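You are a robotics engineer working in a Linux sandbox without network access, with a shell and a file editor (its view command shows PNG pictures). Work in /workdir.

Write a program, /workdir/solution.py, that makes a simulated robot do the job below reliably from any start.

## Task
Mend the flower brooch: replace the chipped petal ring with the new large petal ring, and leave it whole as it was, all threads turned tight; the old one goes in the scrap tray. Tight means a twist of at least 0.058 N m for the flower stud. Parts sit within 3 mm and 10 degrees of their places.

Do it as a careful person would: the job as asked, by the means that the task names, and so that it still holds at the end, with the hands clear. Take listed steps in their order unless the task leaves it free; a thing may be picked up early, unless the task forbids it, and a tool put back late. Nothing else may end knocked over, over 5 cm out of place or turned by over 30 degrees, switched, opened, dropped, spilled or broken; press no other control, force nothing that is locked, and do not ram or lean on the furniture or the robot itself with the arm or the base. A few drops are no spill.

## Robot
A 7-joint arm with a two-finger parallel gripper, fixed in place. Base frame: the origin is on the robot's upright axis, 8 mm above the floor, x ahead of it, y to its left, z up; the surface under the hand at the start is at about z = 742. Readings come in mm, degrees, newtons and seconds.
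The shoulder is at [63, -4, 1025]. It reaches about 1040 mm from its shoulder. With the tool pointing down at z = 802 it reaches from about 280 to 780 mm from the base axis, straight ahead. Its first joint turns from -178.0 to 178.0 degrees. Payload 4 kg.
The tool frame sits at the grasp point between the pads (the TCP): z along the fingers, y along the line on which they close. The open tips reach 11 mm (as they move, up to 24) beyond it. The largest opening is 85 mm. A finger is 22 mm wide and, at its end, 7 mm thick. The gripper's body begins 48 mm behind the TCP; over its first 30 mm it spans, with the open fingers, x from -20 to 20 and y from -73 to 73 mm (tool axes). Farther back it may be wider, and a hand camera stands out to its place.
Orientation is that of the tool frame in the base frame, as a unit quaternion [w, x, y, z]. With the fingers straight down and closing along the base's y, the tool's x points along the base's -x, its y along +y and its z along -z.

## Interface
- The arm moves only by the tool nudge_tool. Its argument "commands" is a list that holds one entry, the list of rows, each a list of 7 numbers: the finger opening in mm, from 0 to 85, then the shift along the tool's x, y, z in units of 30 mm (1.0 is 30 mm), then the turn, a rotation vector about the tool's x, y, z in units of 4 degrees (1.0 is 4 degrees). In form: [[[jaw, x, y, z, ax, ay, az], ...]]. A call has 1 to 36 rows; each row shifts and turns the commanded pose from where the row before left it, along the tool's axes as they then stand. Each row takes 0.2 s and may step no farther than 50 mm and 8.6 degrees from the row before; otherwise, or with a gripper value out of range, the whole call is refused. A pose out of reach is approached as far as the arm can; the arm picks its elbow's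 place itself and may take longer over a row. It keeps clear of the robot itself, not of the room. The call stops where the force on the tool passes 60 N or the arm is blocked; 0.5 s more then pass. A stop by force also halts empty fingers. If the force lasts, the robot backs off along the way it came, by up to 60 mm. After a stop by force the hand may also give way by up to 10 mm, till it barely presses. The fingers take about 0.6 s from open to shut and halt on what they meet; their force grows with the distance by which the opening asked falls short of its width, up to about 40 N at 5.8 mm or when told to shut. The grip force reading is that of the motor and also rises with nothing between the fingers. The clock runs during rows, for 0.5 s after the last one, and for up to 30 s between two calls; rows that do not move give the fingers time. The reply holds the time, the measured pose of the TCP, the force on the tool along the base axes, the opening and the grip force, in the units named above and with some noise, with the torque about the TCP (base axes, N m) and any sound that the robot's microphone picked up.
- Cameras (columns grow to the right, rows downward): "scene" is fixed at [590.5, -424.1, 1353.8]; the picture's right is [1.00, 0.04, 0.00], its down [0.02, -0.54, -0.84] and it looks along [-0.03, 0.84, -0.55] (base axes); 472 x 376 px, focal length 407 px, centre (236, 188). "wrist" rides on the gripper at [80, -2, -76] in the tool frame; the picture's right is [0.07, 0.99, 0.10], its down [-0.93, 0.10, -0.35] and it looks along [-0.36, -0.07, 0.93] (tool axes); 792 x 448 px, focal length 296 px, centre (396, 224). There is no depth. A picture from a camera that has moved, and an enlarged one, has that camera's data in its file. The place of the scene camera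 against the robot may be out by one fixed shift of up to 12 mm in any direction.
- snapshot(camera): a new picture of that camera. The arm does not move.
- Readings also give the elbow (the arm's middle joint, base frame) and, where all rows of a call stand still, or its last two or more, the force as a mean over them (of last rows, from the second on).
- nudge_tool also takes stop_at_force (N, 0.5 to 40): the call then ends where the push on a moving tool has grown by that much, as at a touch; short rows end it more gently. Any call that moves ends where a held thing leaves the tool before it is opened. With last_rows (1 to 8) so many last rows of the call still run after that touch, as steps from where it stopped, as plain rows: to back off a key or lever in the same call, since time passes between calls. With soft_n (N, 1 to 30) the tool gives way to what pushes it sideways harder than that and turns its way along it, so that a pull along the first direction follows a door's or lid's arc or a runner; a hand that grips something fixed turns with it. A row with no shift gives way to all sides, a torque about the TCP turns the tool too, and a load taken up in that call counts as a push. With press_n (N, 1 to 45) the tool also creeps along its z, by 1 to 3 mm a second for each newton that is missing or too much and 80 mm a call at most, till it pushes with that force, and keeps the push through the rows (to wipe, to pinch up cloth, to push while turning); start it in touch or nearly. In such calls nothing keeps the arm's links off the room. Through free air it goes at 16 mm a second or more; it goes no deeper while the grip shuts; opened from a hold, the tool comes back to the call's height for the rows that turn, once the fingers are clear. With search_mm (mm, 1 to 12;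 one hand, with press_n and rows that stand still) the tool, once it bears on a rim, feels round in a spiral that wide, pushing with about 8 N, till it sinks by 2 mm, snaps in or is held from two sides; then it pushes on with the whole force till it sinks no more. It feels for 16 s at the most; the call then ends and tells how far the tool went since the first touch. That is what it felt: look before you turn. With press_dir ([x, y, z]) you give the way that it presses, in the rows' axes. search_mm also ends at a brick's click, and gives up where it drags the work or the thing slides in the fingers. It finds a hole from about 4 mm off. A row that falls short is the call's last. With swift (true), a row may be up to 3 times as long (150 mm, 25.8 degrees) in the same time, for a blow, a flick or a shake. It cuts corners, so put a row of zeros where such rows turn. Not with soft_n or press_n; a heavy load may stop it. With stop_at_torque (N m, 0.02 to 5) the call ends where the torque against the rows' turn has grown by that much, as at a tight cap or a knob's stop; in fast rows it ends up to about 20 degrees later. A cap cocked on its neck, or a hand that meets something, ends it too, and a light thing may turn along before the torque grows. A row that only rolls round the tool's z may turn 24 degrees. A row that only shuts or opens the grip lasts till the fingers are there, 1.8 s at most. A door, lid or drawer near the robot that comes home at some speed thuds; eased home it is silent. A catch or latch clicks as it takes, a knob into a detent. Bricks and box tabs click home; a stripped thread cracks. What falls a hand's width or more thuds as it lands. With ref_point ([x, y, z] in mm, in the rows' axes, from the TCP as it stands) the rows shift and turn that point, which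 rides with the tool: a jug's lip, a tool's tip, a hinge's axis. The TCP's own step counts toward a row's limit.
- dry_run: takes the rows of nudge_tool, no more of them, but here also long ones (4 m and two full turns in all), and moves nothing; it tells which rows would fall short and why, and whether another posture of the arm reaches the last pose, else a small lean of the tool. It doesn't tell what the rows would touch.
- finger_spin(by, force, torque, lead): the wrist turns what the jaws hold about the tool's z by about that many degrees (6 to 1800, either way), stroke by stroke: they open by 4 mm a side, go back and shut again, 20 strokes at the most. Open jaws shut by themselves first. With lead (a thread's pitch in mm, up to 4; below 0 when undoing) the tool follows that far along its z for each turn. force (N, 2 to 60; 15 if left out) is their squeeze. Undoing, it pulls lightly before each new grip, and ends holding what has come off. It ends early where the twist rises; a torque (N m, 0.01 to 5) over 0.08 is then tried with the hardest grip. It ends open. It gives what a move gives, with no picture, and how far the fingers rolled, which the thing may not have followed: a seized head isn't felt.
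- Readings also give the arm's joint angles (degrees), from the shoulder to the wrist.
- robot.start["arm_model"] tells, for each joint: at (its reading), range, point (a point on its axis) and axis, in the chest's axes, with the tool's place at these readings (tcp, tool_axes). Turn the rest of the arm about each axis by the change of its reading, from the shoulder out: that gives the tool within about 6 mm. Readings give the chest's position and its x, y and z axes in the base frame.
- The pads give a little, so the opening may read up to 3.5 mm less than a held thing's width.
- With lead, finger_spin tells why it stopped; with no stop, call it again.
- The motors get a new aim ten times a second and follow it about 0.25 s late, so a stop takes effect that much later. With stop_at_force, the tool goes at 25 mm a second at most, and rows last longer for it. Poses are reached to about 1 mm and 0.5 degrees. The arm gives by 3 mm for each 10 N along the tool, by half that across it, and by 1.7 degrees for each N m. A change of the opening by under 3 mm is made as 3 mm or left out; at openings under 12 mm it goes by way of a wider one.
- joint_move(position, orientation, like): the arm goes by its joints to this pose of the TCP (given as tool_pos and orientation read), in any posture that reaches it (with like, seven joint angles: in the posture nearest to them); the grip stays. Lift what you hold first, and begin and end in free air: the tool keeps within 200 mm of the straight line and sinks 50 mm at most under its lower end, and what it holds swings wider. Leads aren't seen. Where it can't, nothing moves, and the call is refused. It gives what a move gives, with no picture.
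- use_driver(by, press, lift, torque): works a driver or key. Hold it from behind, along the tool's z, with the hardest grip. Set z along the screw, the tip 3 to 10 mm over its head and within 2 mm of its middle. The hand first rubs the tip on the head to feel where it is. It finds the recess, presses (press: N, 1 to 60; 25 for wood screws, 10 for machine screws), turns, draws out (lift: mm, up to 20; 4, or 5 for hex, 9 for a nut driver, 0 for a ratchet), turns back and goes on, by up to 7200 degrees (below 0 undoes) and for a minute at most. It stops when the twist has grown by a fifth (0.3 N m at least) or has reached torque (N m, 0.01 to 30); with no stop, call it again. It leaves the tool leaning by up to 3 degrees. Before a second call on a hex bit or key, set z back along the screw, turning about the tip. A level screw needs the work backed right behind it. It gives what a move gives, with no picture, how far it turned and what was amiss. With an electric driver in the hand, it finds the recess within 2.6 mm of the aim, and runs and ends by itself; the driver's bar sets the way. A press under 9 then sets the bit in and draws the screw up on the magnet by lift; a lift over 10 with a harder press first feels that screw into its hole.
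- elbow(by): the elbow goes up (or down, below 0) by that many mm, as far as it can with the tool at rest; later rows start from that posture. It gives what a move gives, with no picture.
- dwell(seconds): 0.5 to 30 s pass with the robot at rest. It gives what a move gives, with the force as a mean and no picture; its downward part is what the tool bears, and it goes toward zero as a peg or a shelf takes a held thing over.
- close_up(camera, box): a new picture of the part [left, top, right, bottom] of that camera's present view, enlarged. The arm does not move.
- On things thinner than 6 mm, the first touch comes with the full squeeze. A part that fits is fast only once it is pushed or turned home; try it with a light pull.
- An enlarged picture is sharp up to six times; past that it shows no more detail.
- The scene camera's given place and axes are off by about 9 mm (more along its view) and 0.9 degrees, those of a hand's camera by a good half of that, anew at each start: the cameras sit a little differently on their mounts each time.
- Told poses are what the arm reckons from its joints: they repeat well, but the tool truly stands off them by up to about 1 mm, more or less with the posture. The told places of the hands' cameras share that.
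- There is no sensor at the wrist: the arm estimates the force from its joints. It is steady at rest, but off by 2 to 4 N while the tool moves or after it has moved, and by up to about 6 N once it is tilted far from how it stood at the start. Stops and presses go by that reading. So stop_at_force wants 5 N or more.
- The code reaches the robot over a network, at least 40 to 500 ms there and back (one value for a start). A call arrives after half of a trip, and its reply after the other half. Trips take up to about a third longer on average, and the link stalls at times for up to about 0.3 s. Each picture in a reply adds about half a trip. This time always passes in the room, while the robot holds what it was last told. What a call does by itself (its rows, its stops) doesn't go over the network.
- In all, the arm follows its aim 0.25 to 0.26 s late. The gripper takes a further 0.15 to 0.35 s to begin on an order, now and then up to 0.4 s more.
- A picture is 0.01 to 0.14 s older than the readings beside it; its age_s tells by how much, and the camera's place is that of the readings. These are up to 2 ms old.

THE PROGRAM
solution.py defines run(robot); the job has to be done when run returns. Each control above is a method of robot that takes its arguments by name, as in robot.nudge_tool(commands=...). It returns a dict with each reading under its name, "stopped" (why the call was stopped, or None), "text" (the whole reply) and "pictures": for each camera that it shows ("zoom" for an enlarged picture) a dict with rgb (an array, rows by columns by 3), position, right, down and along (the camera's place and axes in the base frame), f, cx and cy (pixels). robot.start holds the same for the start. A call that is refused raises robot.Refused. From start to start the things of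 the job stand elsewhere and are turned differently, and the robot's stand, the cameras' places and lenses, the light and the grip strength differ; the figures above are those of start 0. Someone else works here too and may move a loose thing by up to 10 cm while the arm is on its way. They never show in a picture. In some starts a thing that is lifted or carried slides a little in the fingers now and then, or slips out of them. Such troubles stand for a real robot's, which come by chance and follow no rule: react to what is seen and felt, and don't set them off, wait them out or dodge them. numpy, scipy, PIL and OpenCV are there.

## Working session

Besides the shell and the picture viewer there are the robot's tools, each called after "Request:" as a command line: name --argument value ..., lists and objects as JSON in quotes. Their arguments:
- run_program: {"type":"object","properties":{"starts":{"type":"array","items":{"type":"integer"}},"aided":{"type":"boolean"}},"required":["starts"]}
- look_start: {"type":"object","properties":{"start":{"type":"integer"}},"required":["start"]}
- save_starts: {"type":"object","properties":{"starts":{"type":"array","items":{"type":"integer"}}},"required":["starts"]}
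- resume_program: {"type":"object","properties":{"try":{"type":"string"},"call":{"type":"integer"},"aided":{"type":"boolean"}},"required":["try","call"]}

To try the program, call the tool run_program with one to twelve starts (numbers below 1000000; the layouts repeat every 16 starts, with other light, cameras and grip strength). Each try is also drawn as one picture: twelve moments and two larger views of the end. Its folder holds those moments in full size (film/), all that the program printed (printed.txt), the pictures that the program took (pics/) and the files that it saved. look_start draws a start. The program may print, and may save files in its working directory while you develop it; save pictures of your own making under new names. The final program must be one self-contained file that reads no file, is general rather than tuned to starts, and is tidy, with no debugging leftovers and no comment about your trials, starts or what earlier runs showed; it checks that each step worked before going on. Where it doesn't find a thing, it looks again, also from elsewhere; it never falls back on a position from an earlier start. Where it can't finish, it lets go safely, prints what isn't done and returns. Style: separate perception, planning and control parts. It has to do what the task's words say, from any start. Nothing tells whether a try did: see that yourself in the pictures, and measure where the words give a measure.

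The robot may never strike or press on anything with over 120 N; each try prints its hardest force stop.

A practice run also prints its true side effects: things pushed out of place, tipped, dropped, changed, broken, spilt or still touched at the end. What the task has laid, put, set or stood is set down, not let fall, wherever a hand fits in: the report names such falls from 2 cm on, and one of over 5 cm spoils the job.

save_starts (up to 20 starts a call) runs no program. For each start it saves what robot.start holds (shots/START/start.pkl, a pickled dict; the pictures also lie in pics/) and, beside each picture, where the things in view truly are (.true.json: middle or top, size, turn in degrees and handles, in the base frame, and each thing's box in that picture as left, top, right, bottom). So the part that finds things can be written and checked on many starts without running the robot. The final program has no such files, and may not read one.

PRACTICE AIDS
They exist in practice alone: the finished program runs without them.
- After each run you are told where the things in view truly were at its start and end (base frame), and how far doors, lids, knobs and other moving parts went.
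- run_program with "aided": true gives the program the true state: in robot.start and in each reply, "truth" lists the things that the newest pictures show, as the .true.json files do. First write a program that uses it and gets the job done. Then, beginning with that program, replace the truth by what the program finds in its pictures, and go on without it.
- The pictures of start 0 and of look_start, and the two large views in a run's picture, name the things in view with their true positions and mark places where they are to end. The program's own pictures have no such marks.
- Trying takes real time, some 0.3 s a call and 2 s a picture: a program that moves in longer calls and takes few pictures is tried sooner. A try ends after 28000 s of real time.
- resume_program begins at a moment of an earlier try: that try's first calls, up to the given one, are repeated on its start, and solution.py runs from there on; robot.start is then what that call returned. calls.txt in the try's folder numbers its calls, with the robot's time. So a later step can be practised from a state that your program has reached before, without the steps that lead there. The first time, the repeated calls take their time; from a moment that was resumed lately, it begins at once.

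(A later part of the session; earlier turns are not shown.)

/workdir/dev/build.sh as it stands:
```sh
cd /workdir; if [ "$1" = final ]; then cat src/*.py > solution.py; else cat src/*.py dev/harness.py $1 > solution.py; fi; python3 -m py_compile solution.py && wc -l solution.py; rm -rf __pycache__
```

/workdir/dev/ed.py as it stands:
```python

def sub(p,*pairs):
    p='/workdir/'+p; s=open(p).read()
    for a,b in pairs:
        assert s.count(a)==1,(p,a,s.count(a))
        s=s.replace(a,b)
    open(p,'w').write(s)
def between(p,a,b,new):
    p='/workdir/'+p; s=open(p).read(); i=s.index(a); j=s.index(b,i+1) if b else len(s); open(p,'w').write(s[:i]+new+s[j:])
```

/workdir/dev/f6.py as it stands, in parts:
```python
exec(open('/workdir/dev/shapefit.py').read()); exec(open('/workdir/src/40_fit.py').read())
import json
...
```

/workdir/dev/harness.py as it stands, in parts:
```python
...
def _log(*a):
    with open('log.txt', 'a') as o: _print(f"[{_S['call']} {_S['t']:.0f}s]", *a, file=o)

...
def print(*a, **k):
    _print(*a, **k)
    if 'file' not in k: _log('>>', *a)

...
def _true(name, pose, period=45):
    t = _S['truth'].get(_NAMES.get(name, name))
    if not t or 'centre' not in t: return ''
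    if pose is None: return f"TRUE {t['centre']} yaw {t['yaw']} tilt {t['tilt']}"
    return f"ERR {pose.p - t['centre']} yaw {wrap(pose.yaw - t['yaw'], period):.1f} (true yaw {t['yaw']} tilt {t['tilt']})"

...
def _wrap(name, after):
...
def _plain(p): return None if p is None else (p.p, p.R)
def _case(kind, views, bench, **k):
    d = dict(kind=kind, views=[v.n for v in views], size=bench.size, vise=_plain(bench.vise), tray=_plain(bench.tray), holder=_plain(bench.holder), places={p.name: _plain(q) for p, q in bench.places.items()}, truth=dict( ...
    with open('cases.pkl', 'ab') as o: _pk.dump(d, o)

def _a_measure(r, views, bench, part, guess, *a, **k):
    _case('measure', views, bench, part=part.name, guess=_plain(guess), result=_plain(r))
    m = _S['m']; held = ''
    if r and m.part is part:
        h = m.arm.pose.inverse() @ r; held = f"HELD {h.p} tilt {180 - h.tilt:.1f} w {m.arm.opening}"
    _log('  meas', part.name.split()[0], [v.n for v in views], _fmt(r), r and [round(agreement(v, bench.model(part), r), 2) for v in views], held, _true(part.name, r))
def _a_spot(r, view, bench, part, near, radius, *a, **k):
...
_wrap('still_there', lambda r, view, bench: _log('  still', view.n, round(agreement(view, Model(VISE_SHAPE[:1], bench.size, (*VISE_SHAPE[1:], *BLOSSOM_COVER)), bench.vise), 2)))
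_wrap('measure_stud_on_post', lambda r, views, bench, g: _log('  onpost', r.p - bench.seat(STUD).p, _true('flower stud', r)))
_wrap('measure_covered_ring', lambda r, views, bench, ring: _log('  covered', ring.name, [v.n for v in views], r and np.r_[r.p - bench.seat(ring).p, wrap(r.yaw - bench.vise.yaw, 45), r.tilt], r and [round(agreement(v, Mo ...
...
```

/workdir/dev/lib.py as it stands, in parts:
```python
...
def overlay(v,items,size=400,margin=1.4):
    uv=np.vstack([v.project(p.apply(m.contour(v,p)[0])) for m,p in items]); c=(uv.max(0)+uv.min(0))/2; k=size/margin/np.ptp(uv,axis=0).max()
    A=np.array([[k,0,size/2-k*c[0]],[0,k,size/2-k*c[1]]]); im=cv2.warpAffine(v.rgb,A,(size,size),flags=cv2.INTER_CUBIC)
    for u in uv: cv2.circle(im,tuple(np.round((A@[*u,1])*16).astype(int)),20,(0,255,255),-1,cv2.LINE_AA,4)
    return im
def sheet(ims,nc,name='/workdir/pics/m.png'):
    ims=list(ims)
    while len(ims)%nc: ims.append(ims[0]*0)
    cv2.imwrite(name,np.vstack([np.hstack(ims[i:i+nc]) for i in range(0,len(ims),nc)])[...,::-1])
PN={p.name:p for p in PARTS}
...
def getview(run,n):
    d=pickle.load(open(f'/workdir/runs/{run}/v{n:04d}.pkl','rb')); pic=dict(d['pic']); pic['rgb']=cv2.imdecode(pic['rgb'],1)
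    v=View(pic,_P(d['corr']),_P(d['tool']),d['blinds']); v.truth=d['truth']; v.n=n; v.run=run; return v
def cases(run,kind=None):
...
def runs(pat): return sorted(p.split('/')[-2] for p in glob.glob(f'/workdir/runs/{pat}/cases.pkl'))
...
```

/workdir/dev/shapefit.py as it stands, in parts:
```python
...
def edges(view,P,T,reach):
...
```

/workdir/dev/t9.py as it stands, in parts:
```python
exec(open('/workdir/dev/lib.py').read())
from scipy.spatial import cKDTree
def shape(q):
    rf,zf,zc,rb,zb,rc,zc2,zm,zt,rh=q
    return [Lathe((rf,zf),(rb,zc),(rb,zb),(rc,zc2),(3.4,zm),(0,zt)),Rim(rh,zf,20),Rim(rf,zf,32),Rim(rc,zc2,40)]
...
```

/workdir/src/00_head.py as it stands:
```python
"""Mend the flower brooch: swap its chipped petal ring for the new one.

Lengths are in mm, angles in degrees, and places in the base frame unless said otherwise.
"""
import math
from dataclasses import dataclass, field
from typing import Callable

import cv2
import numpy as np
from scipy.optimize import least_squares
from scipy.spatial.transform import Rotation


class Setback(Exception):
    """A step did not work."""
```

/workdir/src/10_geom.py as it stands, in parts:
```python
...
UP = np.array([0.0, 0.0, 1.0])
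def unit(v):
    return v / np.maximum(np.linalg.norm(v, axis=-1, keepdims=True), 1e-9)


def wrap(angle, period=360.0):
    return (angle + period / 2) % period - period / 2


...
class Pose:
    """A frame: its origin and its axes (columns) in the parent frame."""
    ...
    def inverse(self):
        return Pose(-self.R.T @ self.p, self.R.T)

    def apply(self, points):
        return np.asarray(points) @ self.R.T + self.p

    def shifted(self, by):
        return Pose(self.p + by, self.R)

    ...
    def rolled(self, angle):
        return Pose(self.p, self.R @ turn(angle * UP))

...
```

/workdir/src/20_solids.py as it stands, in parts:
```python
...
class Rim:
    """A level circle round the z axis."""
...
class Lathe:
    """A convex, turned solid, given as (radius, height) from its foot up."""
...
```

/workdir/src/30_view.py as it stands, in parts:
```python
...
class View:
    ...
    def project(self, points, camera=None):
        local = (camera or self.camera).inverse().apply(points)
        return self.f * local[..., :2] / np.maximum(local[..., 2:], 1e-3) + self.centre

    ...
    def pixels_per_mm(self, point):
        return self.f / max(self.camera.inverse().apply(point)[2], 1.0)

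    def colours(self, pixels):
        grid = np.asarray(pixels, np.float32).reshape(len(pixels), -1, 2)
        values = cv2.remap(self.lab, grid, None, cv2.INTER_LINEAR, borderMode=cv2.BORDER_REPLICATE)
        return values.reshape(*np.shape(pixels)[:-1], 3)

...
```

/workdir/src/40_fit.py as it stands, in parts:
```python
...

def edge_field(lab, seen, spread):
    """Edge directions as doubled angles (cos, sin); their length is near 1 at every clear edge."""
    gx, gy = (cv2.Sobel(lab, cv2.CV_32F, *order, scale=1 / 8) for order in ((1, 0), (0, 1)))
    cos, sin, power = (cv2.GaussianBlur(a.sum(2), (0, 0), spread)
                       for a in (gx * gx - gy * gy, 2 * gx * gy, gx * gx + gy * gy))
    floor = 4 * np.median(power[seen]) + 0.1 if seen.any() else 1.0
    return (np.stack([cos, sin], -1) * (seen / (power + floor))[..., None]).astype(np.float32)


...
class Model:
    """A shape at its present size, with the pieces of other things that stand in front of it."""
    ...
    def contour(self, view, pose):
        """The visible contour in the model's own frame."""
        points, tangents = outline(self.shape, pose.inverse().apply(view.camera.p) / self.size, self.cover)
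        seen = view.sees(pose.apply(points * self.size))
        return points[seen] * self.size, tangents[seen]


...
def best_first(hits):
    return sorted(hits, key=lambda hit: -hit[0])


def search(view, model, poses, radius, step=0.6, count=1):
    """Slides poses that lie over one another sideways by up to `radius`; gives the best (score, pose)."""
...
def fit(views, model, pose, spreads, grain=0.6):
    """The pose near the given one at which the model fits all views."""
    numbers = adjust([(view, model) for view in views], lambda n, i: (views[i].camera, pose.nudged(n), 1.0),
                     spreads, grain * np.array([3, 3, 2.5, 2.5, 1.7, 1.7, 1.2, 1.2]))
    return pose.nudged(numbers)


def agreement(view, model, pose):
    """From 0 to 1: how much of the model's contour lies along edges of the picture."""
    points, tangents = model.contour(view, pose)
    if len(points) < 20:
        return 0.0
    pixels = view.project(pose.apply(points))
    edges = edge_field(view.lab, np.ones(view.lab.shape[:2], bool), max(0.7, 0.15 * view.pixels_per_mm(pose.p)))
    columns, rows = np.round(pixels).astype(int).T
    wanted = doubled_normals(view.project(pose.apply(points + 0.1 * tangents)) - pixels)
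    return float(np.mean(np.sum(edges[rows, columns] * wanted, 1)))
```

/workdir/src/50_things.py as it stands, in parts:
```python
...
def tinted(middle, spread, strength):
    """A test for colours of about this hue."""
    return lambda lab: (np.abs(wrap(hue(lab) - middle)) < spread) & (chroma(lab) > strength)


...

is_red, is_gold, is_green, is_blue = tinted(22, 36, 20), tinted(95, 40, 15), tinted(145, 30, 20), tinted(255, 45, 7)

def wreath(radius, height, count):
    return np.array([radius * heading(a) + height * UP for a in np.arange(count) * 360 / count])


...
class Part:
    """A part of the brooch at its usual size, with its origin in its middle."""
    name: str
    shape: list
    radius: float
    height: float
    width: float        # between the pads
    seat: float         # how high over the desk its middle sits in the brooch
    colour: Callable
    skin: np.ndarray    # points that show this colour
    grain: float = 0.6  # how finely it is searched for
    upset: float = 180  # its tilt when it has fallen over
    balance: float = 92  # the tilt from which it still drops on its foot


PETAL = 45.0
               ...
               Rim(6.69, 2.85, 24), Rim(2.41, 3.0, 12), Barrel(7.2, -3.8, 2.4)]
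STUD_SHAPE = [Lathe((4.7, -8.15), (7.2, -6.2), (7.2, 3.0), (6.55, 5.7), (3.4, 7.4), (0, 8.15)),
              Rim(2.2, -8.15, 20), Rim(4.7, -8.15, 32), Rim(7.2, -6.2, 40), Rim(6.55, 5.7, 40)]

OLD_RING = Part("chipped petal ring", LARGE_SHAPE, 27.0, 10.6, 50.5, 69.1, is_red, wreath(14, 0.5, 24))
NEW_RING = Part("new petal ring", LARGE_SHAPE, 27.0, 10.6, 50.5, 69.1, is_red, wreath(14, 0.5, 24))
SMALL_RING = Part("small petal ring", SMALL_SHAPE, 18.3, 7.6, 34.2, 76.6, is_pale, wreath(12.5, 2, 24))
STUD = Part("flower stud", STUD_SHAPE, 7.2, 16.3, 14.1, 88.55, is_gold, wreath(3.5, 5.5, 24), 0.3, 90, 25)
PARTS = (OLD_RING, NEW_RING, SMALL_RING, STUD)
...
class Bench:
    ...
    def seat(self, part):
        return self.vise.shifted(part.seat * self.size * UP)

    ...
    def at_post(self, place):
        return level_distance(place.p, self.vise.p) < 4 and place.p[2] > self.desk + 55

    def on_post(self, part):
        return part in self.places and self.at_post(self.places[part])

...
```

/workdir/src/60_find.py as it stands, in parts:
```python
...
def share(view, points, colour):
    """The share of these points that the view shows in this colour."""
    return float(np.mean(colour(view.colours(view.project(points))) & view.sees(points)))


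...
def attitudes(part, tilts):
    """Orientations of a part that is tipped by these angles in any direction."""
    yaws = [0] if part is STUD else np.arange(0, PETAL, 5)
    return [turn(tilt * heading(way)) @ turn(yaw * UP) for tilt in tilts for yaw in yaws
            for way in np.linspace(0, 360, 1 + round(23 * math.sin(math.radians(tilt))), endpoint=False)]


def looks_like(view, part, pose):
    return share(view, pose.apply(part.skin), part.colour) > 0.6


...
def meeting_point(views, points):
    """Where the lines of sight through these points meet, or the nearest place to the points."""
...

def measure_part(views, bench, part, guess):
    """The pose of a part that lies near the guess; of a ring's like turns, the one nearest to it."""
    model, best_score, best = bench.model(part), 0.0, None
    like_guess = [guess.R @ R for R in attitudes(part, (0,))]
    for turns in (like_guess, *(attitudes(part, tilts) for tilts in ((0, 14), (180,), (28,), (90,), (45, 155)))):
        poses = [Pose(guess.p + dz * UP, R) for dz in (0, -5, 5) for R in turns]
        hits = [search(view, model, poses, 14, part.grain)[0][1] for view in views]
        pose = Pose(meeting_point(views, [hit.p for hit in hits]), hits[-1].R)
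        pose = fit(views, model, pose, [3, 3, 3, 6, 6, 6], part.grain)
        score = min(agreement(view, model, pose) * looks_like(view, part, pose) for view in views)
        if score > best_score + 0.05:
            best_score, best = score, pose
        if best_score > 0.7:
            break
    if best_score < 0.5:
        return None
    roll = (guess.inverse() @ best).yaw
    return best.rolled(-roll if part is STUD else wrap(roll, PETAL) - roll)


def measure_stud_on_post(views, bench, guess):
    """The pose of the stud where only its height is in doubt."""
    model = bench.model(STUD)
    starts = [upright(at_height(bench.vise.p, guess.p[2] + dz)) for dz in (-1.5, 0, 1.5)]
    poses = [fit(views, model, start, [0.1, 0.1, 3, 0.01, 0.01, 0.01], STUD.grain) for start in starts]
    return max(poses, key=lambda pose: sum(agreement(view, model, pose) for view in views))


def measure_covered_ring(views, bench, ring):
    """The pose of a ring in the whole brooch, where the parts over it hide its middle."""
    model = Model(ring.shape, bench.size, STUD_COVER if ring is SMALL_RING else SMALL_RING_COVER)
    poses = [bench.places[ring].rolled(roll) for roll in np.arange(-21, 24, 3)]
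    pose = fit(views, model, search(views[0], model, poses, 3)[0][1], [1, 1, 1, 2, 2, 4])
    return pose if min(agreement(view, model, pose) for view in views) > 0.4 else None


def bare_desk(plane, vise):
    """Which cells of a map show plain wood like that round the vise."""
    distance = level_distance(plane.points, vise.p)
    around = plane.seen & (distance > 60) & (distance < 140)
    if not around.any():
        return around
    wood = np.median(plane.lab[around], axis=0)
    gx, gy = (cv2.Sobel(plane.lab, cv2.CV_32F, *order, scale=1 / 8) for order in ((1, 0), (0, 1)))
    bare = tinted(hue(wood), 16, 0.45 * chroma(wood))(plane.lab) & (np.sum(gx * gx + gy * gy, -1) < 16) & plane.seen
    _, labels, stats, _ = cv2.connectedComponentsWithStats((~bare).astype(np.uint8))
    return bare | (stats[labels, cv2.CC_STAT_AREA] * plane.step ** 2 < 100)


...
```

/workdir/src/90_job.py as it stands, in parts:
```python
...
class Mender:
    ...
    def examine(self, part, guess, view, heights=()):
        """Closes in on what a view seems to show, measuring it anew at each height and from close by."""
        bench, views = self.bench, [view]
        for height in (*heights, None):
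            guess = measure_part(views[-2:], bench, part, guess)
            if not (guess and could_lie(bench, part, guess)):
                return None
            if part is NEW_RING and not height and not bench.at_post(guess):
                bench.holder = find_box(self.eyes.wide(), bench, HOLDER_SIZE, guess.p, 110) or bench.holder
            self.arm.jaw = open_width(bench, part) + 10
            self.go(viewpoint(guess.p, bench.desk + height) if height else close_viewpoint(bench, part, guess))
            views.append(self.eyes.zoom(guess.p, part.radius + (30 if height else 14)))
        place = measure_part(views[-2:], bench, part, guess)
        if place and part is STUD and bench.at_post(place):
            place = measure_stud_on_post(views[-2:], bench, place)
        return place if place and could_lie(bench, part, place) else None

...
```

View /workdir/pics/m.png

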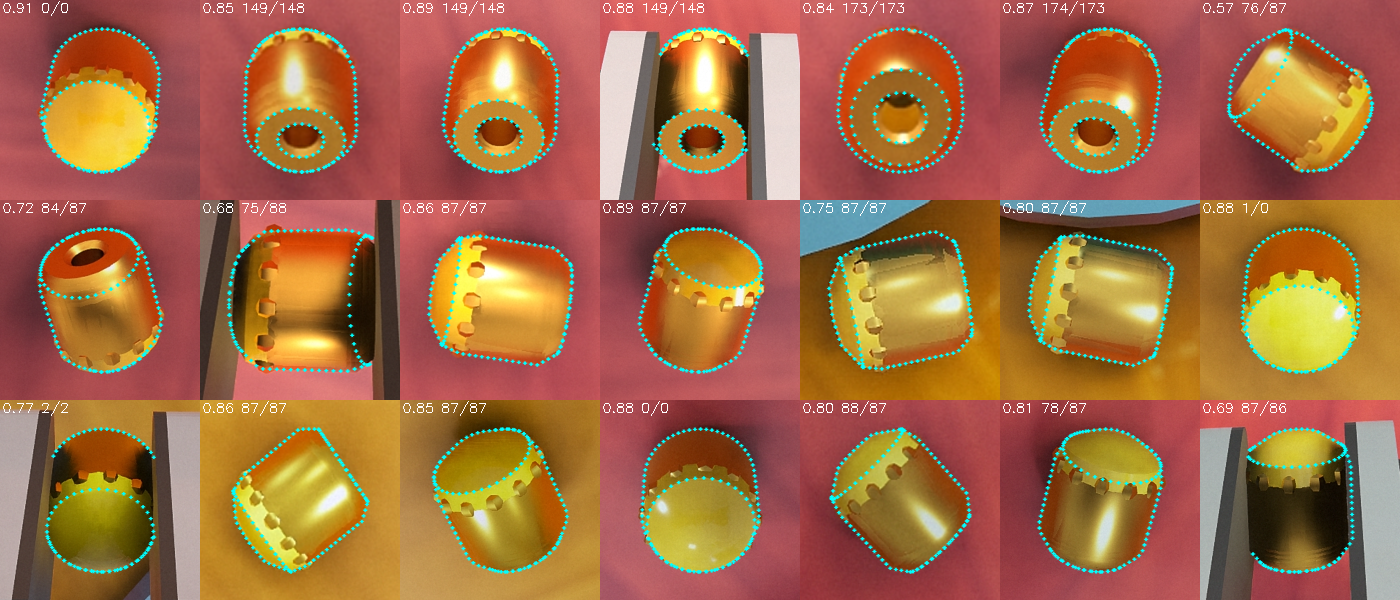

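```bash
cd /workdir && python3 - <<'E'
exec(open('/workdir/dev/ed.py').read())
between('src/50_things.py','STUD_SHAPE =','\nOLD_RING =','''STUD_SHAPE = [Lathe((5.66, -8.3), (7.22, -6.2), (7.22, 3.45), (6.56, 5.76), (3.4, 7.85), (0, 8.2)),
              Rim(2.96, -8.3, 20), Rim(5.66, -8.3, 32), Rim(6.56, 5.76, 40)]
''')
between('src/60_find.py','def measure_part(','def measure_stud_on_post(','''def beading(view, bench, pose):
    """From -1 to 1: how much more detail the stud shows at its row of beads than at its plain end."""
    eye, detail = pose.inverse().apply(view.camera.p), []
    for height in (3.4, -3.4):
        circle = wreath(7.2, height, 90)
        circle = circle[np.argsort(circle @ eye)[-30:]]
        band = circle[:, None] + np.outer(np.arange(-1.2, 1.3, 0.4), UP)
        detail.append(np.abs(np.diff(view.colours(view.project(pose.apply(band * bench.size))), axis=1)).mean())
    return (detail[0] - detail[1]) / (sum(detail) + 0.5) * min(1.0, 4 * (1 - unit(eye)[2] ** 2))


def likeness(view, bench, part, pose):
    """How well a view shows a part at about this pose."""
    model = bench.model(part)
    pose = fit([view], model, pose, [0.15, 0.15, 0.15, 0.5, 0.5, 0.5], part.grain)
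    score = agreement(view, model, pose) + (0.15 * beading(view, bench, pose) if part is STUD else 0.0)
    return score * looks_like(view, part, pose)


def rival_attitudes(part):
    """Groups of orientations to try, the likeliest first."""
    if part is STUD:
        return np.array_split(attitudes(part, range(0, 181, 15)), 24)
    return [attitudes(part, tilts) for tilts in ((0, 14), (180, 166), (28,), (90,), (45, 150))]


def measure_part(views, bench, part, guess):
    """The pose of a part that lies near the guess; of a ring's like turns, the one nearest to it."""
    model, best_score, best = bench.model(part), 0.0, None
    for rank, turns in enumerate(([guess.R @ R for R in attitudes(part, (0,))], *rival_attitudes(part))):
        poses = [Pose(guess.p + dz * UP, R) for dz in (0, -5, 5) for R in turns]
        hits = [search(view, model, poses, 14, part.grain)[0][1] for view in views]
        pose = Pose(meeting_point(views, [hit.p for hit in hits]), hits[-1].R)
        pose = fit(views, model, pose, [3, 3, 3, 6, 6, 6], part.grain)
        scores = [likeness(view, bench, part, pose) for view in views]
        score = (min(scores) + scores[-1]) / 2 - (0.04 if rank else 0.0)
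        if score > best_score and min(scores) > 0.45:
            best_score, best = score, pose
        if best_score > part.doubt[1]:
            break
    if best_score < part.doubt[0]:
        return None
    roll = (guess.inverse() @ best).yaw
    return best.rolled(-roll if part is STUD else wrap(roll, PETAL) - roll)


''')
sub('src/50_things.py',("""    balance: float = 92  # the tilt from which it still drops on its foot
""","""    balance: float = 92  # the tilt from which it still drops on its foot
    doubt: tuple = (0.5, 0.7)   # likenesses under these are not the part; over them, surely so
"""),("0.3, 90, 25)","0.3, 88, 30, (0.55, 0.82))"))
E
cat > dev/t10.py <<'E'
exec(open('/workdir/dev/lib.py').read())
from multiprocessing import Pool
cv2.setNumThreads(1)
def work(c):
    part=PN[c['part'].name]; b=c['bench']; vs=[getview(c['run'],n) for n in c['views']]; t=vs[-1].truth[part.name.replace('new','large')]; t0=time.time()
    p=measure_part(vs,b,part,c['guess']); there=np.linalg.norm(vs[-1].project(c['guess'].p)-vs[-1].project(np.array(t['centre'],float)))/vs[-1].pixels_per_mm(c['guess'].p)<12
    sc=p and [round(likeness(v,b,part,p),2) for v in vs]; ok=bool(p and np.linalg.norm(p.p-t['centre'])<3 and abs(p.tilt-t['tilt'])<6)
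    return ok,there,sc,f"{c['run']} {c['views']} there {there} t{t['tilt']} -> {p and (round(p.tilt),(p.p-t['centre']).round(1))} {sc and np.array(sc)}",time.time()-t0,p and np.r_[p.p-t['centre'],p.tilt-t['tilt']]
C=[c for pat in sys.argv[2:] for r in runs(pat) for c in cases(r,'measure') if c['part'] is STUD][::int(sys.argv[1])]
with Pool(2) as P: out=P.map(work,C,1)
for o in out:
    if not o[0] and (o[1] or o[2]): print(o[3])
good=[o for o in out if o[0]]
print(len(out),'ok',len(good),'scores',np.percentile([o[2][-1] for o in good],[0,10,50,90]),'time',np.mean([o[4] for o in out]),'err',np.mean([o[5] for o in good],0),np.std([o[5] for o in good],0))
E
export OMP_NUM_THREADS=1; time python3 dev/t10.py 2 '013*'
```

```text
Traceback (most recent call last):
  File "/workdir/dev/t10.py", line 10, in <module>
    with Pool(2) as P: out=P.map(work,C,1)
                           ~~~~~^^^^^^^^^^
AttributeError: Can't get local object 'tinted.<locals>.<lambda>'

real	0m0.501s
user	0m0.414s
sys	0m0.074s
```

```bash
cd /workdir && sed -i 's/^def work(c):/def work(i):\n    c=C[i]/; s/P.map(work,C,1)/P.map(work,range(len(C)),1)/' dev/t10.py; export OMP_NUM_THREADS=1; time python3 dev/t10.py 2 '013*'
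```

```text
013_start1 [79] there True t0 -> (4, array([ 1. , -1.5,  5.3])) [0.93]
013_start1 [118] there True t173 -> (14, array([-0. , -0. ,  2.6])) [0.86]
013_start1 [121, 124] there True t173 -> (3, array([ 0.6, -0.3,  3.2])) [0.84 0.78]
013_start1 [127, 130] there True t173 -> (3, array([ 0.5, -0.2,  3.1])) [0.82 0.78]
013_start1 [189] there False t87 -> (163, array([  11.7, -129.6,    7.7])) [0.79]
013_start1 [198, 200] there True t87 -> (88, array([ 0.5, -0.5,  2.9])) [0.92 0.96]
013_start1 [215, 222] there False t87 -> (6, array([ -10.4, -126.5,   62.6])) [0.78 0.89]
013_start1 [271, 276] there False t87 -> (6, array([ 186.4, -252.8,    4.7])) [0.83 0.86]
013_start1 [278, 281] there False t87 -> (34, array([ 185.5, -251.7,    7.7])) [0.71 0.76]
013_start1 [292, 295] there False t87 -> (25, array([ 184.5, -249. ,    6.3])) [0.74 0.57]
013_start1 [309] there False t87 -> (4, array([ 185.5, -245. ,   -9.2])) [0.86]
013_start1 [314, 316] there False t87 -> (6, array([ 186.1, -249.7,   -0. ])) [0.87 0.88]
013_start1 [332] there False t87 -> (13, array([ 190.6, -244.8,   -4.4])) [0.94]
013_start1 [332] there False t87 -> (4, array([ 190.9, -244.4,  -12.7])) [0.9]
013_start3 [44] there True t0 -> (1, array([-0.5, -1.1,  3.9])) [0.68]
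013_start3 [55] there True t0 -> (135, array([-0.5,  0.8, -3.1])) [0.71]
013_start3 [75] there False t87 -> (27, array([ 39.6, -58.4,   8.5])) [0.81]
013_start3 [74] there False t87 -> (22, array([ 39.5, -57.8,   9.1])) [0.83]
013_start3 [114] there False t87 -> (162, array([ 19.2, -75.4,   8.3])) [0.85]
013_start3 [115] there False t87 -> (177, array([ 18.9, -77.3,   1.7])) [0.83]
013_start3 [128] there False t87 -> (90, array([-259.9,   28.2,   19.4])) [0.63]
013_start5 [39] there True t0 -> (5, array([-0.4,  1.2, -4. ])) [0.72]
013_start5 [67] there True t0 -> (3, array([-0.4, -1.9,  6.7])) [0.72]
013_start5 [91] there True t0 -> (5, array([-0.8, -0.2, -3.4])) [0.86]
013_start5 [105] there True t2 -> (88, array([ 0.1, -0. , -2.5])) [0.77]
013_start5 [115] there False t87 -> (160, array([ 18.8, 113.1,   4.7])) [0.86]
013_start5 [114] there False t87 -> (161, array([ 18.2, 113.1,   6.4])) [0.86]
013_start5 [131] there False t87 -> (2, array([ -4.4, 133. ,   2.3])) [0.82]
013_start5 [130] there False t87 -> (1, array([ -4.4, 133. ,   2.2])) [0.83]
013_start5 [145] there False t87 -> (1, array([-22.1, 108.6,   2. ])) [0.82]
013_start5 [144] there False t87 -> (2, array([-20.5, 108.8,   7.3])) [0.82]
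013_start5 [167] there False t87 -> (1, array([ 2.6, 90.4,  1.5])) [0.81]
013_start5 [166] there False t87 -> (177, array([ 2.2, 92.3,  5.9])) [0.87]
013_start5 [172] there False t87 -> (96, array([204.2, -20.9,   5.7])) [0.77]
013_start7 [53] there True t0 -> (16, array([-0.5, -0. ,  1.3])) [0.75]
013_start7 [102] there True t0 -> (11, array([-1.5,  0. , -0.8])) [0.87]
013_start7 [123] there False t87 -> (163, array([104.2, -32.3,   8.2])) [0.83]
013_start7 [122] there True t87 -> (97, array([-1.1, -1.3,  5.9])) [0.82]
013_start7 [176] there True t0 -> (7, array([-1.1, -0.4,  2.7])) [0.95]
110 ok 36 scores [0.68 0.75 0.83 0.94] time 4.143442065065558 err [-0.44 -0.51  0.35  0.91] [0.61 0.61 1.32 1.66]
real	3m50.171s
user	7m28.502s
sys	0m6.516s
```

```bash
cd /workdir && python3 - <<'E'
exec(open('/workdir/dev/ed.py').read())
between('src/60_find.py','def beading(','def rival_attitudes(','''def likeness(view, bench, part, pose):
    """How well a view shows a part at about this pose. The stud is nearly round, so its inner detail counts too."""
    model = bench.model(part)
    pose = fit([view], model, pose, [0.15, 0.15, 0.15, 0.5, 0.5, 0.5], part.grain)
    score = agreement(view, model, pose) * looks_like(view, part, pose)
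    if part is STUD and score > 0:
        score *= 0.5 + 0.65 * coverage(view, Model([*STUD_SHAPE, *STUD_BEADS], bench.size), pose)
    return score


''')
sub('src/40_fit.py',("""    return float(np.mean(np.sum(edges[rows, columns] * wanted, 1)))
""","""    return float(np.mean(np.sum(edges[rows, columns] * wanted, 1)))


def coverage(view, model, pose):
    \"\"\"From 0 to 1: how much of the detail within a convex model's silhouette lies along its contour.\"\"\"
    pixels = np.round(view.project(pose.apply(model.contour(view, pose)[0]))).astype(np.int32)
    left, top, width, height = cv2.boundingRect(pixels)
    inside, along = np.zeros((2, height, width), np.uint8)
    cv2.fillConvexPoly(inside, cv2.convexHull(pixels) - np.int32([left, top]), 1)
    for x, y in pixels.tolist():
        cv2.circle(along, (x - left, y - top), round(0.6 * view.pixels_per_mm(pose.p)), 1, -1)
    gx, gy = gradients(view.lab[top:top + height, left:left + width])
    detail = np.sum(gx * gx + gy * gy, -1) * inside
    return float(np.sum(detail * along) / (np.sum(detail) + 1e-6))
"""),
("""def edge_field(""","""def gradients(lab):
    return (cv2.Sobel(lab, cv2.CV_32F, *order, scale=1 / 8) for order in ((1, 0), (0, 1)))


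def edge_field("""),
("""    gx, gy = (cv2.Sobel(lab, cv2.CV_32F, *order, scale=1 / 8) for order in ((1, 0), (0, 1)))
""","""    gx, gy = gradients(lab)
"""),
("""    edges = edge_field(view.lab, np.ones(view.lab.shape[:2], bool), max(0.7, 0.15 * view.pixels_per_mm(pose.p)))
""","""    edges = picture_edges(view, max(0.7, round(0.6 * view.pixels_per_mm(pose.p)) / 4))
"""),
("def agreement(","""@functools.lru_cache(8)
def picture_edges(view, spread):
    return edge_field(view.lab, np.ones(view.lab.shape[:2], bool), spread)


def agreement("""))
sub('src/00_head.py',("import math","import functools\nimport math"))
sub('src/60_find.py',("(cv2.Sobel(plane.lab, cv2.CV_32F, *order, scale=1 / 8) for order in ((1, 0), (0, 1)))","gradients(plane.lab)"))
sub('src/50_things.py',("\nOLD_RING =","STUD_BEADS = [Rim(7.25, height, 60) for height in (2.7, 3.3, 3.9)]\n\nOLD_RING ="),("tinted(95, 40, 15)","tinted(86, 50, 15)"))
E
cat > dev/t11.py <<'E'
exec(open('/workdir/dev/lib.py').read())
from multiprocessing import Pool
cv2.setNumThreads(1)
G=[(1,(73,76)),(1,(73,)),(1,(95,98)),(1,(107,)),(1,(118,)),(1,(121,124)),(1,(121,)),(1,(159,162)),(1,(171,)),(1,(185,203)),(3,(150,153)),(3,(150,)),(5,(85,94)),(5,(105,)),(5,(158,161)),(7,(71,74)),(7,(134,137)),(7,(146,)),(7,(151,)),(3,(55,)),(5,(67,)),(7,(53,))]
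for s in (1,3,5,7):
    cs=[c for c in cases(f'013_start{s}','measure')]
    G+=[(s,tuple(next(c for c in cs if len(c['views'])==2)['views'])),(s,tuple(next(c for c in cs if STUD not in c['bench'].places)['views']))]
def work(g):
    s,ns=g; r=f'013_start{s}'; vs=[getview(r,n) for n in ns]; t=vs[-1].truth['flower stud']; b=next(cases(r))['bench']; m=b.model(STUD); res=[]; c=np.array(t['centre'],float); t0=time.time()
    for turns in rival_attitudes(STUD):
        poses=[Pose(c+dz*UP,R) for dz in(0,-5,5) for R in turns]; hits=[search(v,m,poses,14,.3)[0][1] for v in vs]
        p=fit(vs,m,Pose(meeting_point(vs,[h.p for h in hits]),hits[-1].R),[3,3,3,6,6,6],.3); sc=[likeness(v,b,STUD,p) for v in vs]; res.append(((min(sc)+sc[-1])/2,p))
    res=best_first(res); p=res[0][1]; nx=next((s,q) for s,q in res if q.R[:,2]@p.R[:,2]<0.9)
    return f"{g} t{t['tilt']} -> {p.tilt:.0f} {(p.p-c).round(1)} {res[0][0]:.2f} (agr {agreement(vs[-1],m,p):.2f}) next {nx[0]:.2f} t{nx[1].tilt:.0f} {time.time()-t0:.1f}s"
with Pool(2) as P: print('\n'.join(P.map(work,G,1)))
E
export OMP_NUM_THREADS=1; time python3 dev/t11.py
```

```text
(1, (73, 76)) t0 -> 0 [ 0.7  0.  -0. ] 1.01 (agr 0.91) next 0.56 t89 8.1s
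(1, (73,)) t0 -> 5 [0.7 0.2 0.4] 1.01 (agr 0.90) next 0.65 t30 3.9s
(1, (95, 98)) t148 -> 149 [ 0.1 -0.8 -0.3] 0.82 (agr 0.88) next 0.69 t39 7.7s
(1, (107,)) t148 -> 148 [-0.2 -0.8  0.5] 0.89 (agr 0.89) next 0.58 t39 3.9s
(1, (118,)) t173 -> 174 [ 0.1 -0.3  0.7] 0.90 (agr 0.89) next 0.67 t14 4.7s
(1, (121, 124)) t173 -> 173 [ 0.2 -0.3  1.1] 0.86 (agr 0.87) next 0.63 t2 8.1s
(1, (121,)) t173 -> 173 [ 0.3 -0.4  2.2] 0.85 (agr 0.85) next 0.77 t13 3.8s
(1, (159, 162)) t87 -> 87 [-0.1 -1.   0.8] 0.87 (agr 0.87) next 0.62 t104 8.2s
(1, (171,)) t88 -> 89 [-0.1 -0.1 -0.5] 0.76 (agr 0.80) next 0.60 t64 4.3s
(1, (185, 203)) t87 -> 87 [ 0.  -0.1  0.1] 0.88 (agr 0.89) next 0.53 t100 8.6s
(3, (150, 153)) t87 -> 87 [-0.5 -0.7  0.3] 0.70 (agr 0.75) next 0.48 t106 7.7s
(3, (150,)) t87 -> 87 [-0.5 -0.7  0.6] 0.69 (agr 0.78) next 0.58 t100 3.8s
(5, (85, 94)) t0 -> 0 [-0.7 -0.4 -0.8] 0.91 (agr 0.59) next 0.47 t103 8.5s
(5, (105,)) t2 -> 12 [ 1.  -3.8  3.9] 0.68 (agr 0.71) next 0.55 t88 4.7s
(5, (158, 161)) t87 -> 88 [-1.  -0.4 -1. ] 0.76 (agr 0.85) next 0.55 t26 8.5s
(7, (71, 74)) t0 -> 0 [-1.3 -0.2  0.5] 0.93 (agr 0.88) next 0.57 t169 8.7s
(7, (134, 137)) t87 -> 87 [-0.7 -0.9 -0.3] 0.77 (agr 0.86) next 0.56 t27 8.3s
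(7, (146,)) t86 -> 87 [-0.9 -0.2  0.9] 0.69 (agr 0.69) next 0.52 t118 4.3s
(7, (151,)) t36 -> 37 [ 0.2 -0.9  0.9] 0.70 (agr 0.71) next 0.58 t86 4.6s
(3, (55,)) t0 -> 14 [-0.4 -0.   3.2] 0.74 (agr 0.69) next 0.58 t104 3.9s
(5, (67,)) t0 -> 15 [-0.4  0.3  1.8] 0.81 (agr 0.75) next 0.64 t151 4.0s
(7, (53,)) t0 -> 17 [-0.4 -0.2  2.4] 0.80 (agr 0.76) next 0.58 t92 4.2s
(1, (29, 31)) t0 -> 1 [ 0.4 -0.2 -0.2] 0.81 (agr 0.76) next 0.61 t29 9.3s
(1, (65,)) t0 -> 0 [-0.1  0.1 -0.4] 0.74 (agr 0.77) next 0.54 t89 4.9s
(3, (29, 32)) t0 -> 11 [-0.5  0.3 -0.5] 0.66 (agr 0.64) next 0.44 t72 9.6s
(3, (65,)) t0 -> 1 [ 0.1 -0.5  0.7] 0.76 (agr 0.79) next 0.62 t113 4.7s
(5, (39, 42)) t0 -> 14 [-0.1  0.4  0.5] 0.66 (agr 0.64) next 0.46 t177 8.8s
(5, (78,)) t1 -> 0 [-0.2 -0.6  0.2] 0.76 (agr 0.76) next 0.66 t107 4.5s
(7, (28, 30)) t0 -> 21 [-0.4 -0.6  2.4] 0.60 (agr 0.62) next 0.41 t114 9.3s
(7, (64,)) t1 -> 0 [-0.6  0.3  0.1] 0.74 (agr 0.76) next 0.61 t102 4.8s
real	1m35.622s
user	3m8.329s
sys	0m0.301s
```

```bash
cd /workdir && python3 - <<'E'
exec(open('/workdir/dev/ed.py').read())
sub('src/50_things.py',("(0.55, 0.82)","(0.52, 0.72)"))
sub('src/60_find.py',("(0.04 if rank else 0.0)","(0.06 if rank else 0.0)"))
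between('src/60_find.py','def measure_stud_on_post(','def measure_covered_ring(','''def measure_at_rest(views, bench, part, guess):
    """Like measure_part, for a part that is not held. Of a stud on the post only the height is in doubt."""
    if part is not STUD or not bench.at_post(guess):
        return measure_part(views, bench, part, guess)
    starts = [bench.seat(STUD).shifted(dz * UP) for dz in np.arange(-3, 7, 1.5)]
    poses = [fit(views, bench.model(STUD), start, [0.1, 0.1, 3, 0.01, 0.01, 0.01], STUD.grain) for start in starts]
    score, pose = best_first([(np.mean([likeness(view, bench, STUD, p) for view in views]), p) for p in poses])[0]
    return pose if score > 0.48 else None


''')
sub('src/90_job.py',("guess = measure_part(views[-2:]","guess = measure_at_rest(views[-2:]"),
("""        place = measure_part(views[-2:], bench, part, guess)
        if place and part is STUD and bench.at_post(place):
            place = measure_stud_on_post(views[-2:], bench, place)
""","""        place = measure_at_rest(views[-2:], bench, part, guess)
"""))
sub('dev/harness.py',("""_wrap('measure_stud_on_post', lambda r, views, bench, g: _log('  onpost', r.p - bench.seat(STUD).p, _true('flower stud', r)))""",
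"""def _a_rest(r, views, bench, part, g):
    if part is STUD and bench.at_post(g):
        _case('rest', views, bench, part=part.name, guess=_plain(g), result=_plain(r))
        _log('  onpost', [v.n for v in views], r and r.p - bench.seat(STUD).p, r and np.array([likeness(v, bench, part, r) for v in views]).round(2).tolist(), _true('flower stud', r))
_wrap('measure_at_rest', _a_rest)"""),
("[round(agreement(v, bench.model(part), r), 2) for v in views]","[round(float(likeness(v, bench, part, r)), 2) for v in views]"))
sub('dev/t10.py',("p=measure_part(vs,b,part,c['guess'])","p=(measure_at_rest if STUD in b.places else measure_part)(vs,b,part,c['guess'])"),
("good=[o for o in out if o[0]]\nprint(","""for name,f in (('post1',lambda c:c['bench'].on_post(STUD) and len(c['views'])==1),('post2',lambda c:c['bench'].on_post(STUD) and len(c['views'])==2),('held',lambda c:STUD not in c['bench'].places),('desk',lambda c:STUD in c['bench'].places and not c['bench'].on_post(STUD))):
  good=[o for o,c in zip(out,C) if o[2] and o[1] and f(c)]
  if good: print(name,"""))
E
export OMP_NUM_THREADS=1; time python3 dev/t10.py 1 '010*' '008*'
cat > dev/t12.py <<'E'
exec(open('/workdir/dev/lib.py').read())
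for r in runs('010*'):
    pos,neg=[],[]
    for c in cases(r):
        b=c['bench']; vs=None
        if c['kind']=='vise' and c['radius']<100 or c['kind']=='measure' and len(c['views'])==2 and c['part'] is not STUD and b.on_post(c['part']):
            vs=[getview(r,n) for n in c['views']]; p=measure_at_rest(vs,b,STUD,b.seat(STUD))
            (pos if b.on_post(STUD) else neg).append(p and f"{len(vs)}:{np.mean([likeness(v,b,STUD,p) for v in vs]):.2f}@{p.p[2]-b.seat(STUD).p[2]:.0f}")
    print(r,'POS',*pos[:4],'NEG',*neg)
E
python3 dev/t12.py
```

```text
010_start7 [197] there True t0 -> (5, array([-2.2,  0.9,  3.3])) [0.69]
008_start4 [93] there True t0 -> None None
008_start4 [287] there True t0 -> None None
post1 127 ok 6 scores [0.69 0.7  0.73 0.75] time 0.9981190745286116 err [ 0.64 -0.27  0.4   0.01] [0.12 0.08 0.49 0.01]
post2 127 ok 58 scores [0.69 0.72 0.77 0.83] time 0.9981190745286116 err [-0.08 -0.15 -0.24  0.01] [0.54 0.4  0.82 0.01]
held 127 ok 37 scores [0.65 0.69 0.73 0.77] time 0.9981190745286116 err [-0.2  -0.16  0.39  1.07] [0.51 0.58 0.8  2.06]
desk 127 ok 21 scores [0.7  0.8  0.9  0.94] time 0.9981190745286116 err [0.16 0.13 0.08 0.32] [0.43 0.43 0.51 0.29]
010_start0 POS 1:0.79@1 1:0.80@1 1:0.78@2 1:0.81@1 NEG None None None None None None None
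010_start1 POS 1:0.85@0 1:0.83@1 1:0.84@4 1:0.84@5 NEG None None None None None None None
010_start2 POS 1:0.83@1 1:0.86@-0 1:0.82@3 1:0.85@3 NEG None None None None None None None
010_start3 POS 1:0.77@1 1:0.78@3 1:0.82@3 1:0.81@5 NEG None None None None None None None
010_start5 POS 1:0.80@0 1:0.83@2 1:0.85@4 NEG None None None None None
010_start6 POS 1:0.84@-1 1:0.85@3 1:0.83@2 1:0.86@3 NEG None None None None None None None
010_start7 POS 1:0.81@0 1:0.81@-1 1:0.80@3 1:0.80@2 NEG None None None None None None None
010_start8 POS 1:0.80@-1 1:0.82@1 1:0.78@2 1:0.81@0 NEG None None None None None None None
real	1m6.312s
user	2m8.129s
sys	0m0.678s
```

```bash
cd /workdir && cat > dev/t13.py <<'E'
exec(open('/workdir/dev/lib.py').read())
ims=[];E=[]
for r in sum((runs(p) for p in sys.argv[1:]),[]):
    for c in cases(r,'measure'):
        b=c['bench']
        if c['part'] is not STUD or STUD in b.places: continue
        v=getview(r,c['views'][0]); t=v.truth['flower stud']
        if t['tilt']>10: continue
        p=measure_part([v],b,STUD,c['guess']); m=b.model(STUD)
        if p: h=v.tool.inverse()@p; E.append([*h.p,180-h.tilt,likeness(v,b,STUD,p)])
        if not p or p.tilt>2.5:
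            q=p or fit([v],m,c['result'],[1,1,1,2,2,2],.3); im=overlay(v,[(m,q)],280); col=v.colours(v.project(q.apply(STUD.skin)))
            print(r,v.n,bool(p),round(q.tilt,1),t['tilt'],(q.p-t['centre']).round(1),round(agreement(v,m,q),2),round(likeness(v,b,STUD,q),2),share(v,q.apply(STUD.skin),is_gold),np.median(col,0),(v.tool.inverse()@c['guess']).p); ims.append(im)
print(np.mean(E,0),np.std(E,0),np.min(E,0))
if ims: sheet(ims,5)
E
python3 dev/t13.py '010*' '008*' '013*'
```

```text
010_start2 79 True 5.7 0 [ 0.  -0.6  1.5] 0.74 0.73 1.0 [46.54 -5.83 44.56] [-0.54  0.06 19.67]
010_start2 204 True 5.8 0 [-0.3 -0.8  1.6] 0.74 0.67 1.0 [43.04 -5.7  42.05] [-0.1  -0.03 19.16]
010_start3 113 True 5.5 0 [-0.2 -1.1  2.4] 0.75 0.68 1.0 [47.09  0.05 47.52] [-0.4   0.14 19.56]
010_start3 226 True 5.7 0 [-0.3 -1.5  1.3] 0.76 0.7 1.0 [44.24  0.21 44.18] [-0.52 -0.48 19.28]
010_start5 79 True 4.3 0 [ 0.  -1.1  0.7] 0.73 0.7 1.0 [46.64 -4.89 51.34] [-0.03 -0.05 19.42]
010_start7 61 True 2.6 3 [-0.8 -0.5  0.4] 0.74 0.73 1.0 [48.75 -1.05 47.07] [ 0.23  0.31 19.77]
010_start7 197 True 5.4 0 [-2.2  0.9  3.3] 0.71 0.69 0.9583333333333334 [27.22  0.24 27.33] [ 0.43 -0.26 18.95]
013_start5 105 True 12.3 2 [ 1.  -3.7  3.6] 0.73 0.69 1.0 [44.95 -4.   49.92] [ 0.26  0.12 18.43]
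[ 0.23  0.   18.62  1.82  0.74] [0.83 0.22 1.29 2.51 0.04] [-1.28 -0.49 12.87  0.14  0.65]
```

View /workdir/pics/m.png

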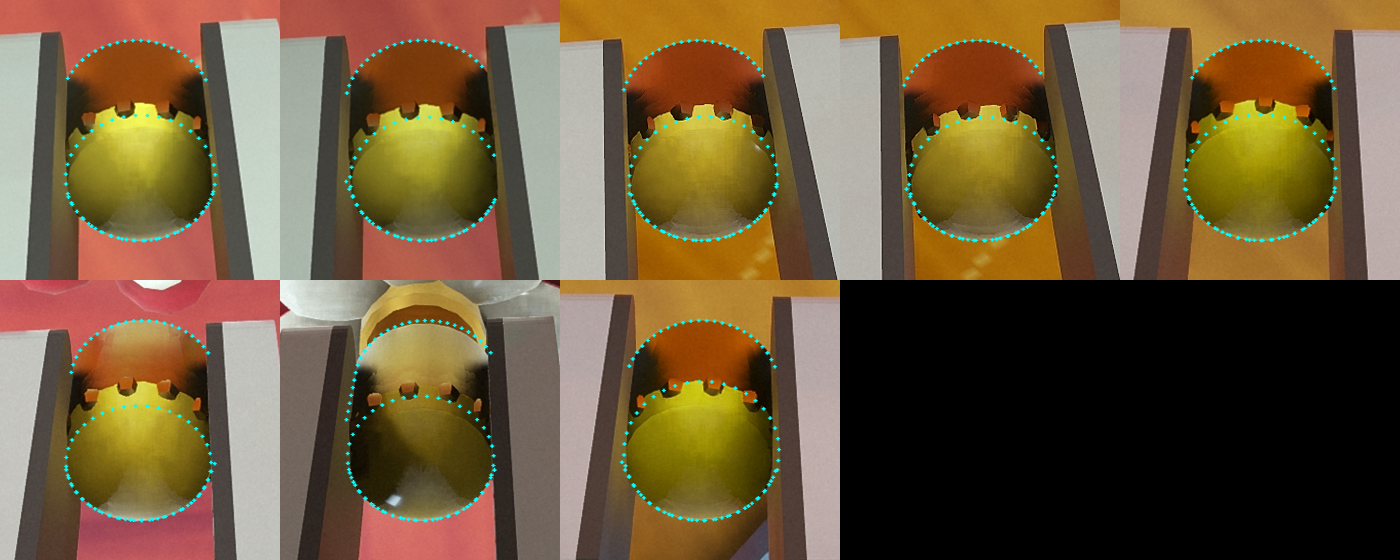

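```bash
cd /workdir && python3 - <<'E'
exec(open('/workdir/dev/ed.py').read())
sub('src/50_things.py',("Rim(5.66, -8.3, 32), Rim(6.56, 5.76, 40)]","Rim(5.66, -8.3, 32), Rim(7.22, 3.25, 20), Rim(6.56, 5.76, 40)]"))
sub('src/60_find.py',("""    for rank, turns in enumerate(([guess.R @ R for R in attitudes(part, (0,))], *rival_attitudes(part))):""",
"""    like_guess = [guess.R @ R for R in attitudes(part, (0,))]
    trials = [(like_guess, 6, 0.03), *((turns, 6, 0.07) for turns in rival_attitudes(part))]
    for turns, play, handicap in [(like_guess, 0.1, 0), *trials] if part is STUD else trials:"""),
("pose, [3, 3, 3, 6, 6, 6], part.grain)","pose, [3, 3, 3, play, play, play], part.grain)"),
("(0.06 if rank else 0.0)","handicap"))
sub('src/50_things.py',("(0.5, 0.7) ","(0.47, 0.67) "),("(0.52, 0.72)","(0.52, 0.7)"))
E
export OMP_NUM_THREADS=1; python3 dev/t13.py '010*' '008*' '013*';  python3 dev/t11.py | cut -c1-90 | sed 's/(agr [0-9.]*)//'; python3 dev/t10.py 2 '010*'
```

```text
010_start7 197 True 5.3 0 [-2.   0.7  3. ] 0.66 0.65 0.9583333333333334 [27.16  0.21 27.52] [ 0.43 -0.26 18.95]
013_start5 105 True 12.3 2 [ 1.  -3.6  3.6] 0.66 0.63 1.0 [44.96 -3.99 49.9 ] [ 0.26  0.12 18.43]
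[ 0.1   0.   18.76  1.06  0.7 ] [0.75 0.21 1.22 2.13 0.04] [-1.32 -0.47 12.92  0.09  0.6 ]
(1, (73, 76)) t0 -> 0 [ 0.7  0.  -0. ] 0.98  next 0.52 t121 7.7s
(1, (73,)) t0 -> 6 [ 0.6  0.2 -0.7] 1.01  next 0.66 t178 3.6s
(1, (95, 98)) t148 -> 149 [ 0.1 -0.8 -0.3] 0.79  next 0.65 t39 7.4s
(1, (107,)) t148 -> 148 [-0.2 -0.8  0.3] 0.86  next 0.54 t136 3.9s
(1, (118,)) t173 -> 174 [ 0.1 -0.2  0.7] 0.88  next 0.61 t9 4.6s
(1, (121, 124)) t173 -> 173 [ 0.2 -0.3  1.1] 0.85  next 0.62 t2 7.6s
(1, (121,)) t173 -> 173 [ 0.3 -0.4  2.2] 0.85  next 0.76 t13 3.5s
(1, (159, 162)) t87 -> 87 [-0.1 -1.   0.8] 0.82  next 0.55 t105 7.7s
(1, (171,)) t88 -> 93 [-0.1 -0.  -0.4] 0.66  next 0.56 t64 4.1s
(1, (185, 203)) t87 -> 87 [ 0.  -0.1  0.1] 0.82  next 0.45 t97 7.7s
(3, (150, 153)) t87 -> 86 [-0.5 -0.7  0.2] 0.66  next 0.44 t101 6.8s
(3, (150,)) t87 -> 85 [-1.7 -1.4 -2.6] 0.56  next 0.56 t100 3.4s
(5, (85, 94)) t0 -> 1 [-0.7 -0.4 -0.7] 0.90  next 0.45 t171 7.5s
(5, (105,)) t2 -> 2 [ 0.2 -0.6 -0.2] 0.71  next 0.49 t93 4.2s
(5, (158, 161)) t87 -> 87 [-1.  -0.4 -0.8] 0.71  next 0.53 t26 7.1s
(7, (71, 74)) t0 -> 0 [-1.3 -0.2  0.5] 0.91  next 0.58 t169 7.3s
(7, (134, 137)) t87 -> 87 [-0.7 -0.9 -0.3] 0.73  next 0.52 t109 7.2s
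(7, (146,)) t86 -> 87 [-0.9 -0.2  0.9] 0.66  next 0.61 t31 3.7s
(7, (151,)) t36 -> 36 [ 0.2 -0.8  0.9] 0.69  next 0.56 t84 4.0s
(3, (55,)) t0 -> 17 [-0.3  0.2  2.8] 0.76  next 0.59 t136 3.4s
(5, (67,)) t0 -> 15 [-0.5  0.6  0.6] 0.81  next 0.65 t151 3.4s
(7, (53,)) t0 -> 16 [-0.5 -0.1  1.5] 0.81  next 0.58 t150 3.6s
(1, (29, 31)) t0 -> 1 [ 0.4 -0.3 -0.1] 0.78  next 0.49 t177 7.6s
(1, (65,)) t0 -> 1 [-0.1  0.2 -0.4] 0.70  next 0.56 t103 4.1s
(3, (29, 32)) t0 -> 12 [-0.5  0.3 -0.4] 0.63  next 0.47 t171 7.9s
(3, (65,)) t0 -> 1 [ 0.1 -0.5  0.7] 0.72  next 0.55 t113 3.9s
(5, (39, 42)) t0 -> 0 [-0.1 -0.3  0.6] 0.76  next 0.45 t117 7.3s
(5, (78,)) t1 -> 0 [-0.2 -0.6  0.2] 0.71  next 0.59 t108 3.9s
(7, (28, 30)) t0 -> 1 [-0.4 -0.6  0.8] 0.70  next 0.42 t117 7.6s
(7, (64,)) t1 -> 0 [-0.6  0.3  0.1] 0.69  next 0.56 t103 4.1s
010_start7 [197] there True t0 -> (5, array([-2. ,  0.7,  3. ])) [0.65]
post2 52 ok 22 scores [0.68 0.7  0.75 0.8 ] time 1.2071252694496741 err [-0.21 -0.08 -0.58  0.01] [0.47 0.43 0.93 0.01]
held 52 ok 19 scores [0.65 0.67 0.7  0.73] time 1.2071252694496741 err [-0.23 -0.03  0.2   0.37] [0.54 0.43 0.75 1.29]
desk 52 ok 8 scores [0.82 0.84 0.88 0.94] time 1.2071252694496741 err [0.09 0.16 0.02 0.13] [0.48 0.49 0.44 0.11]
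```

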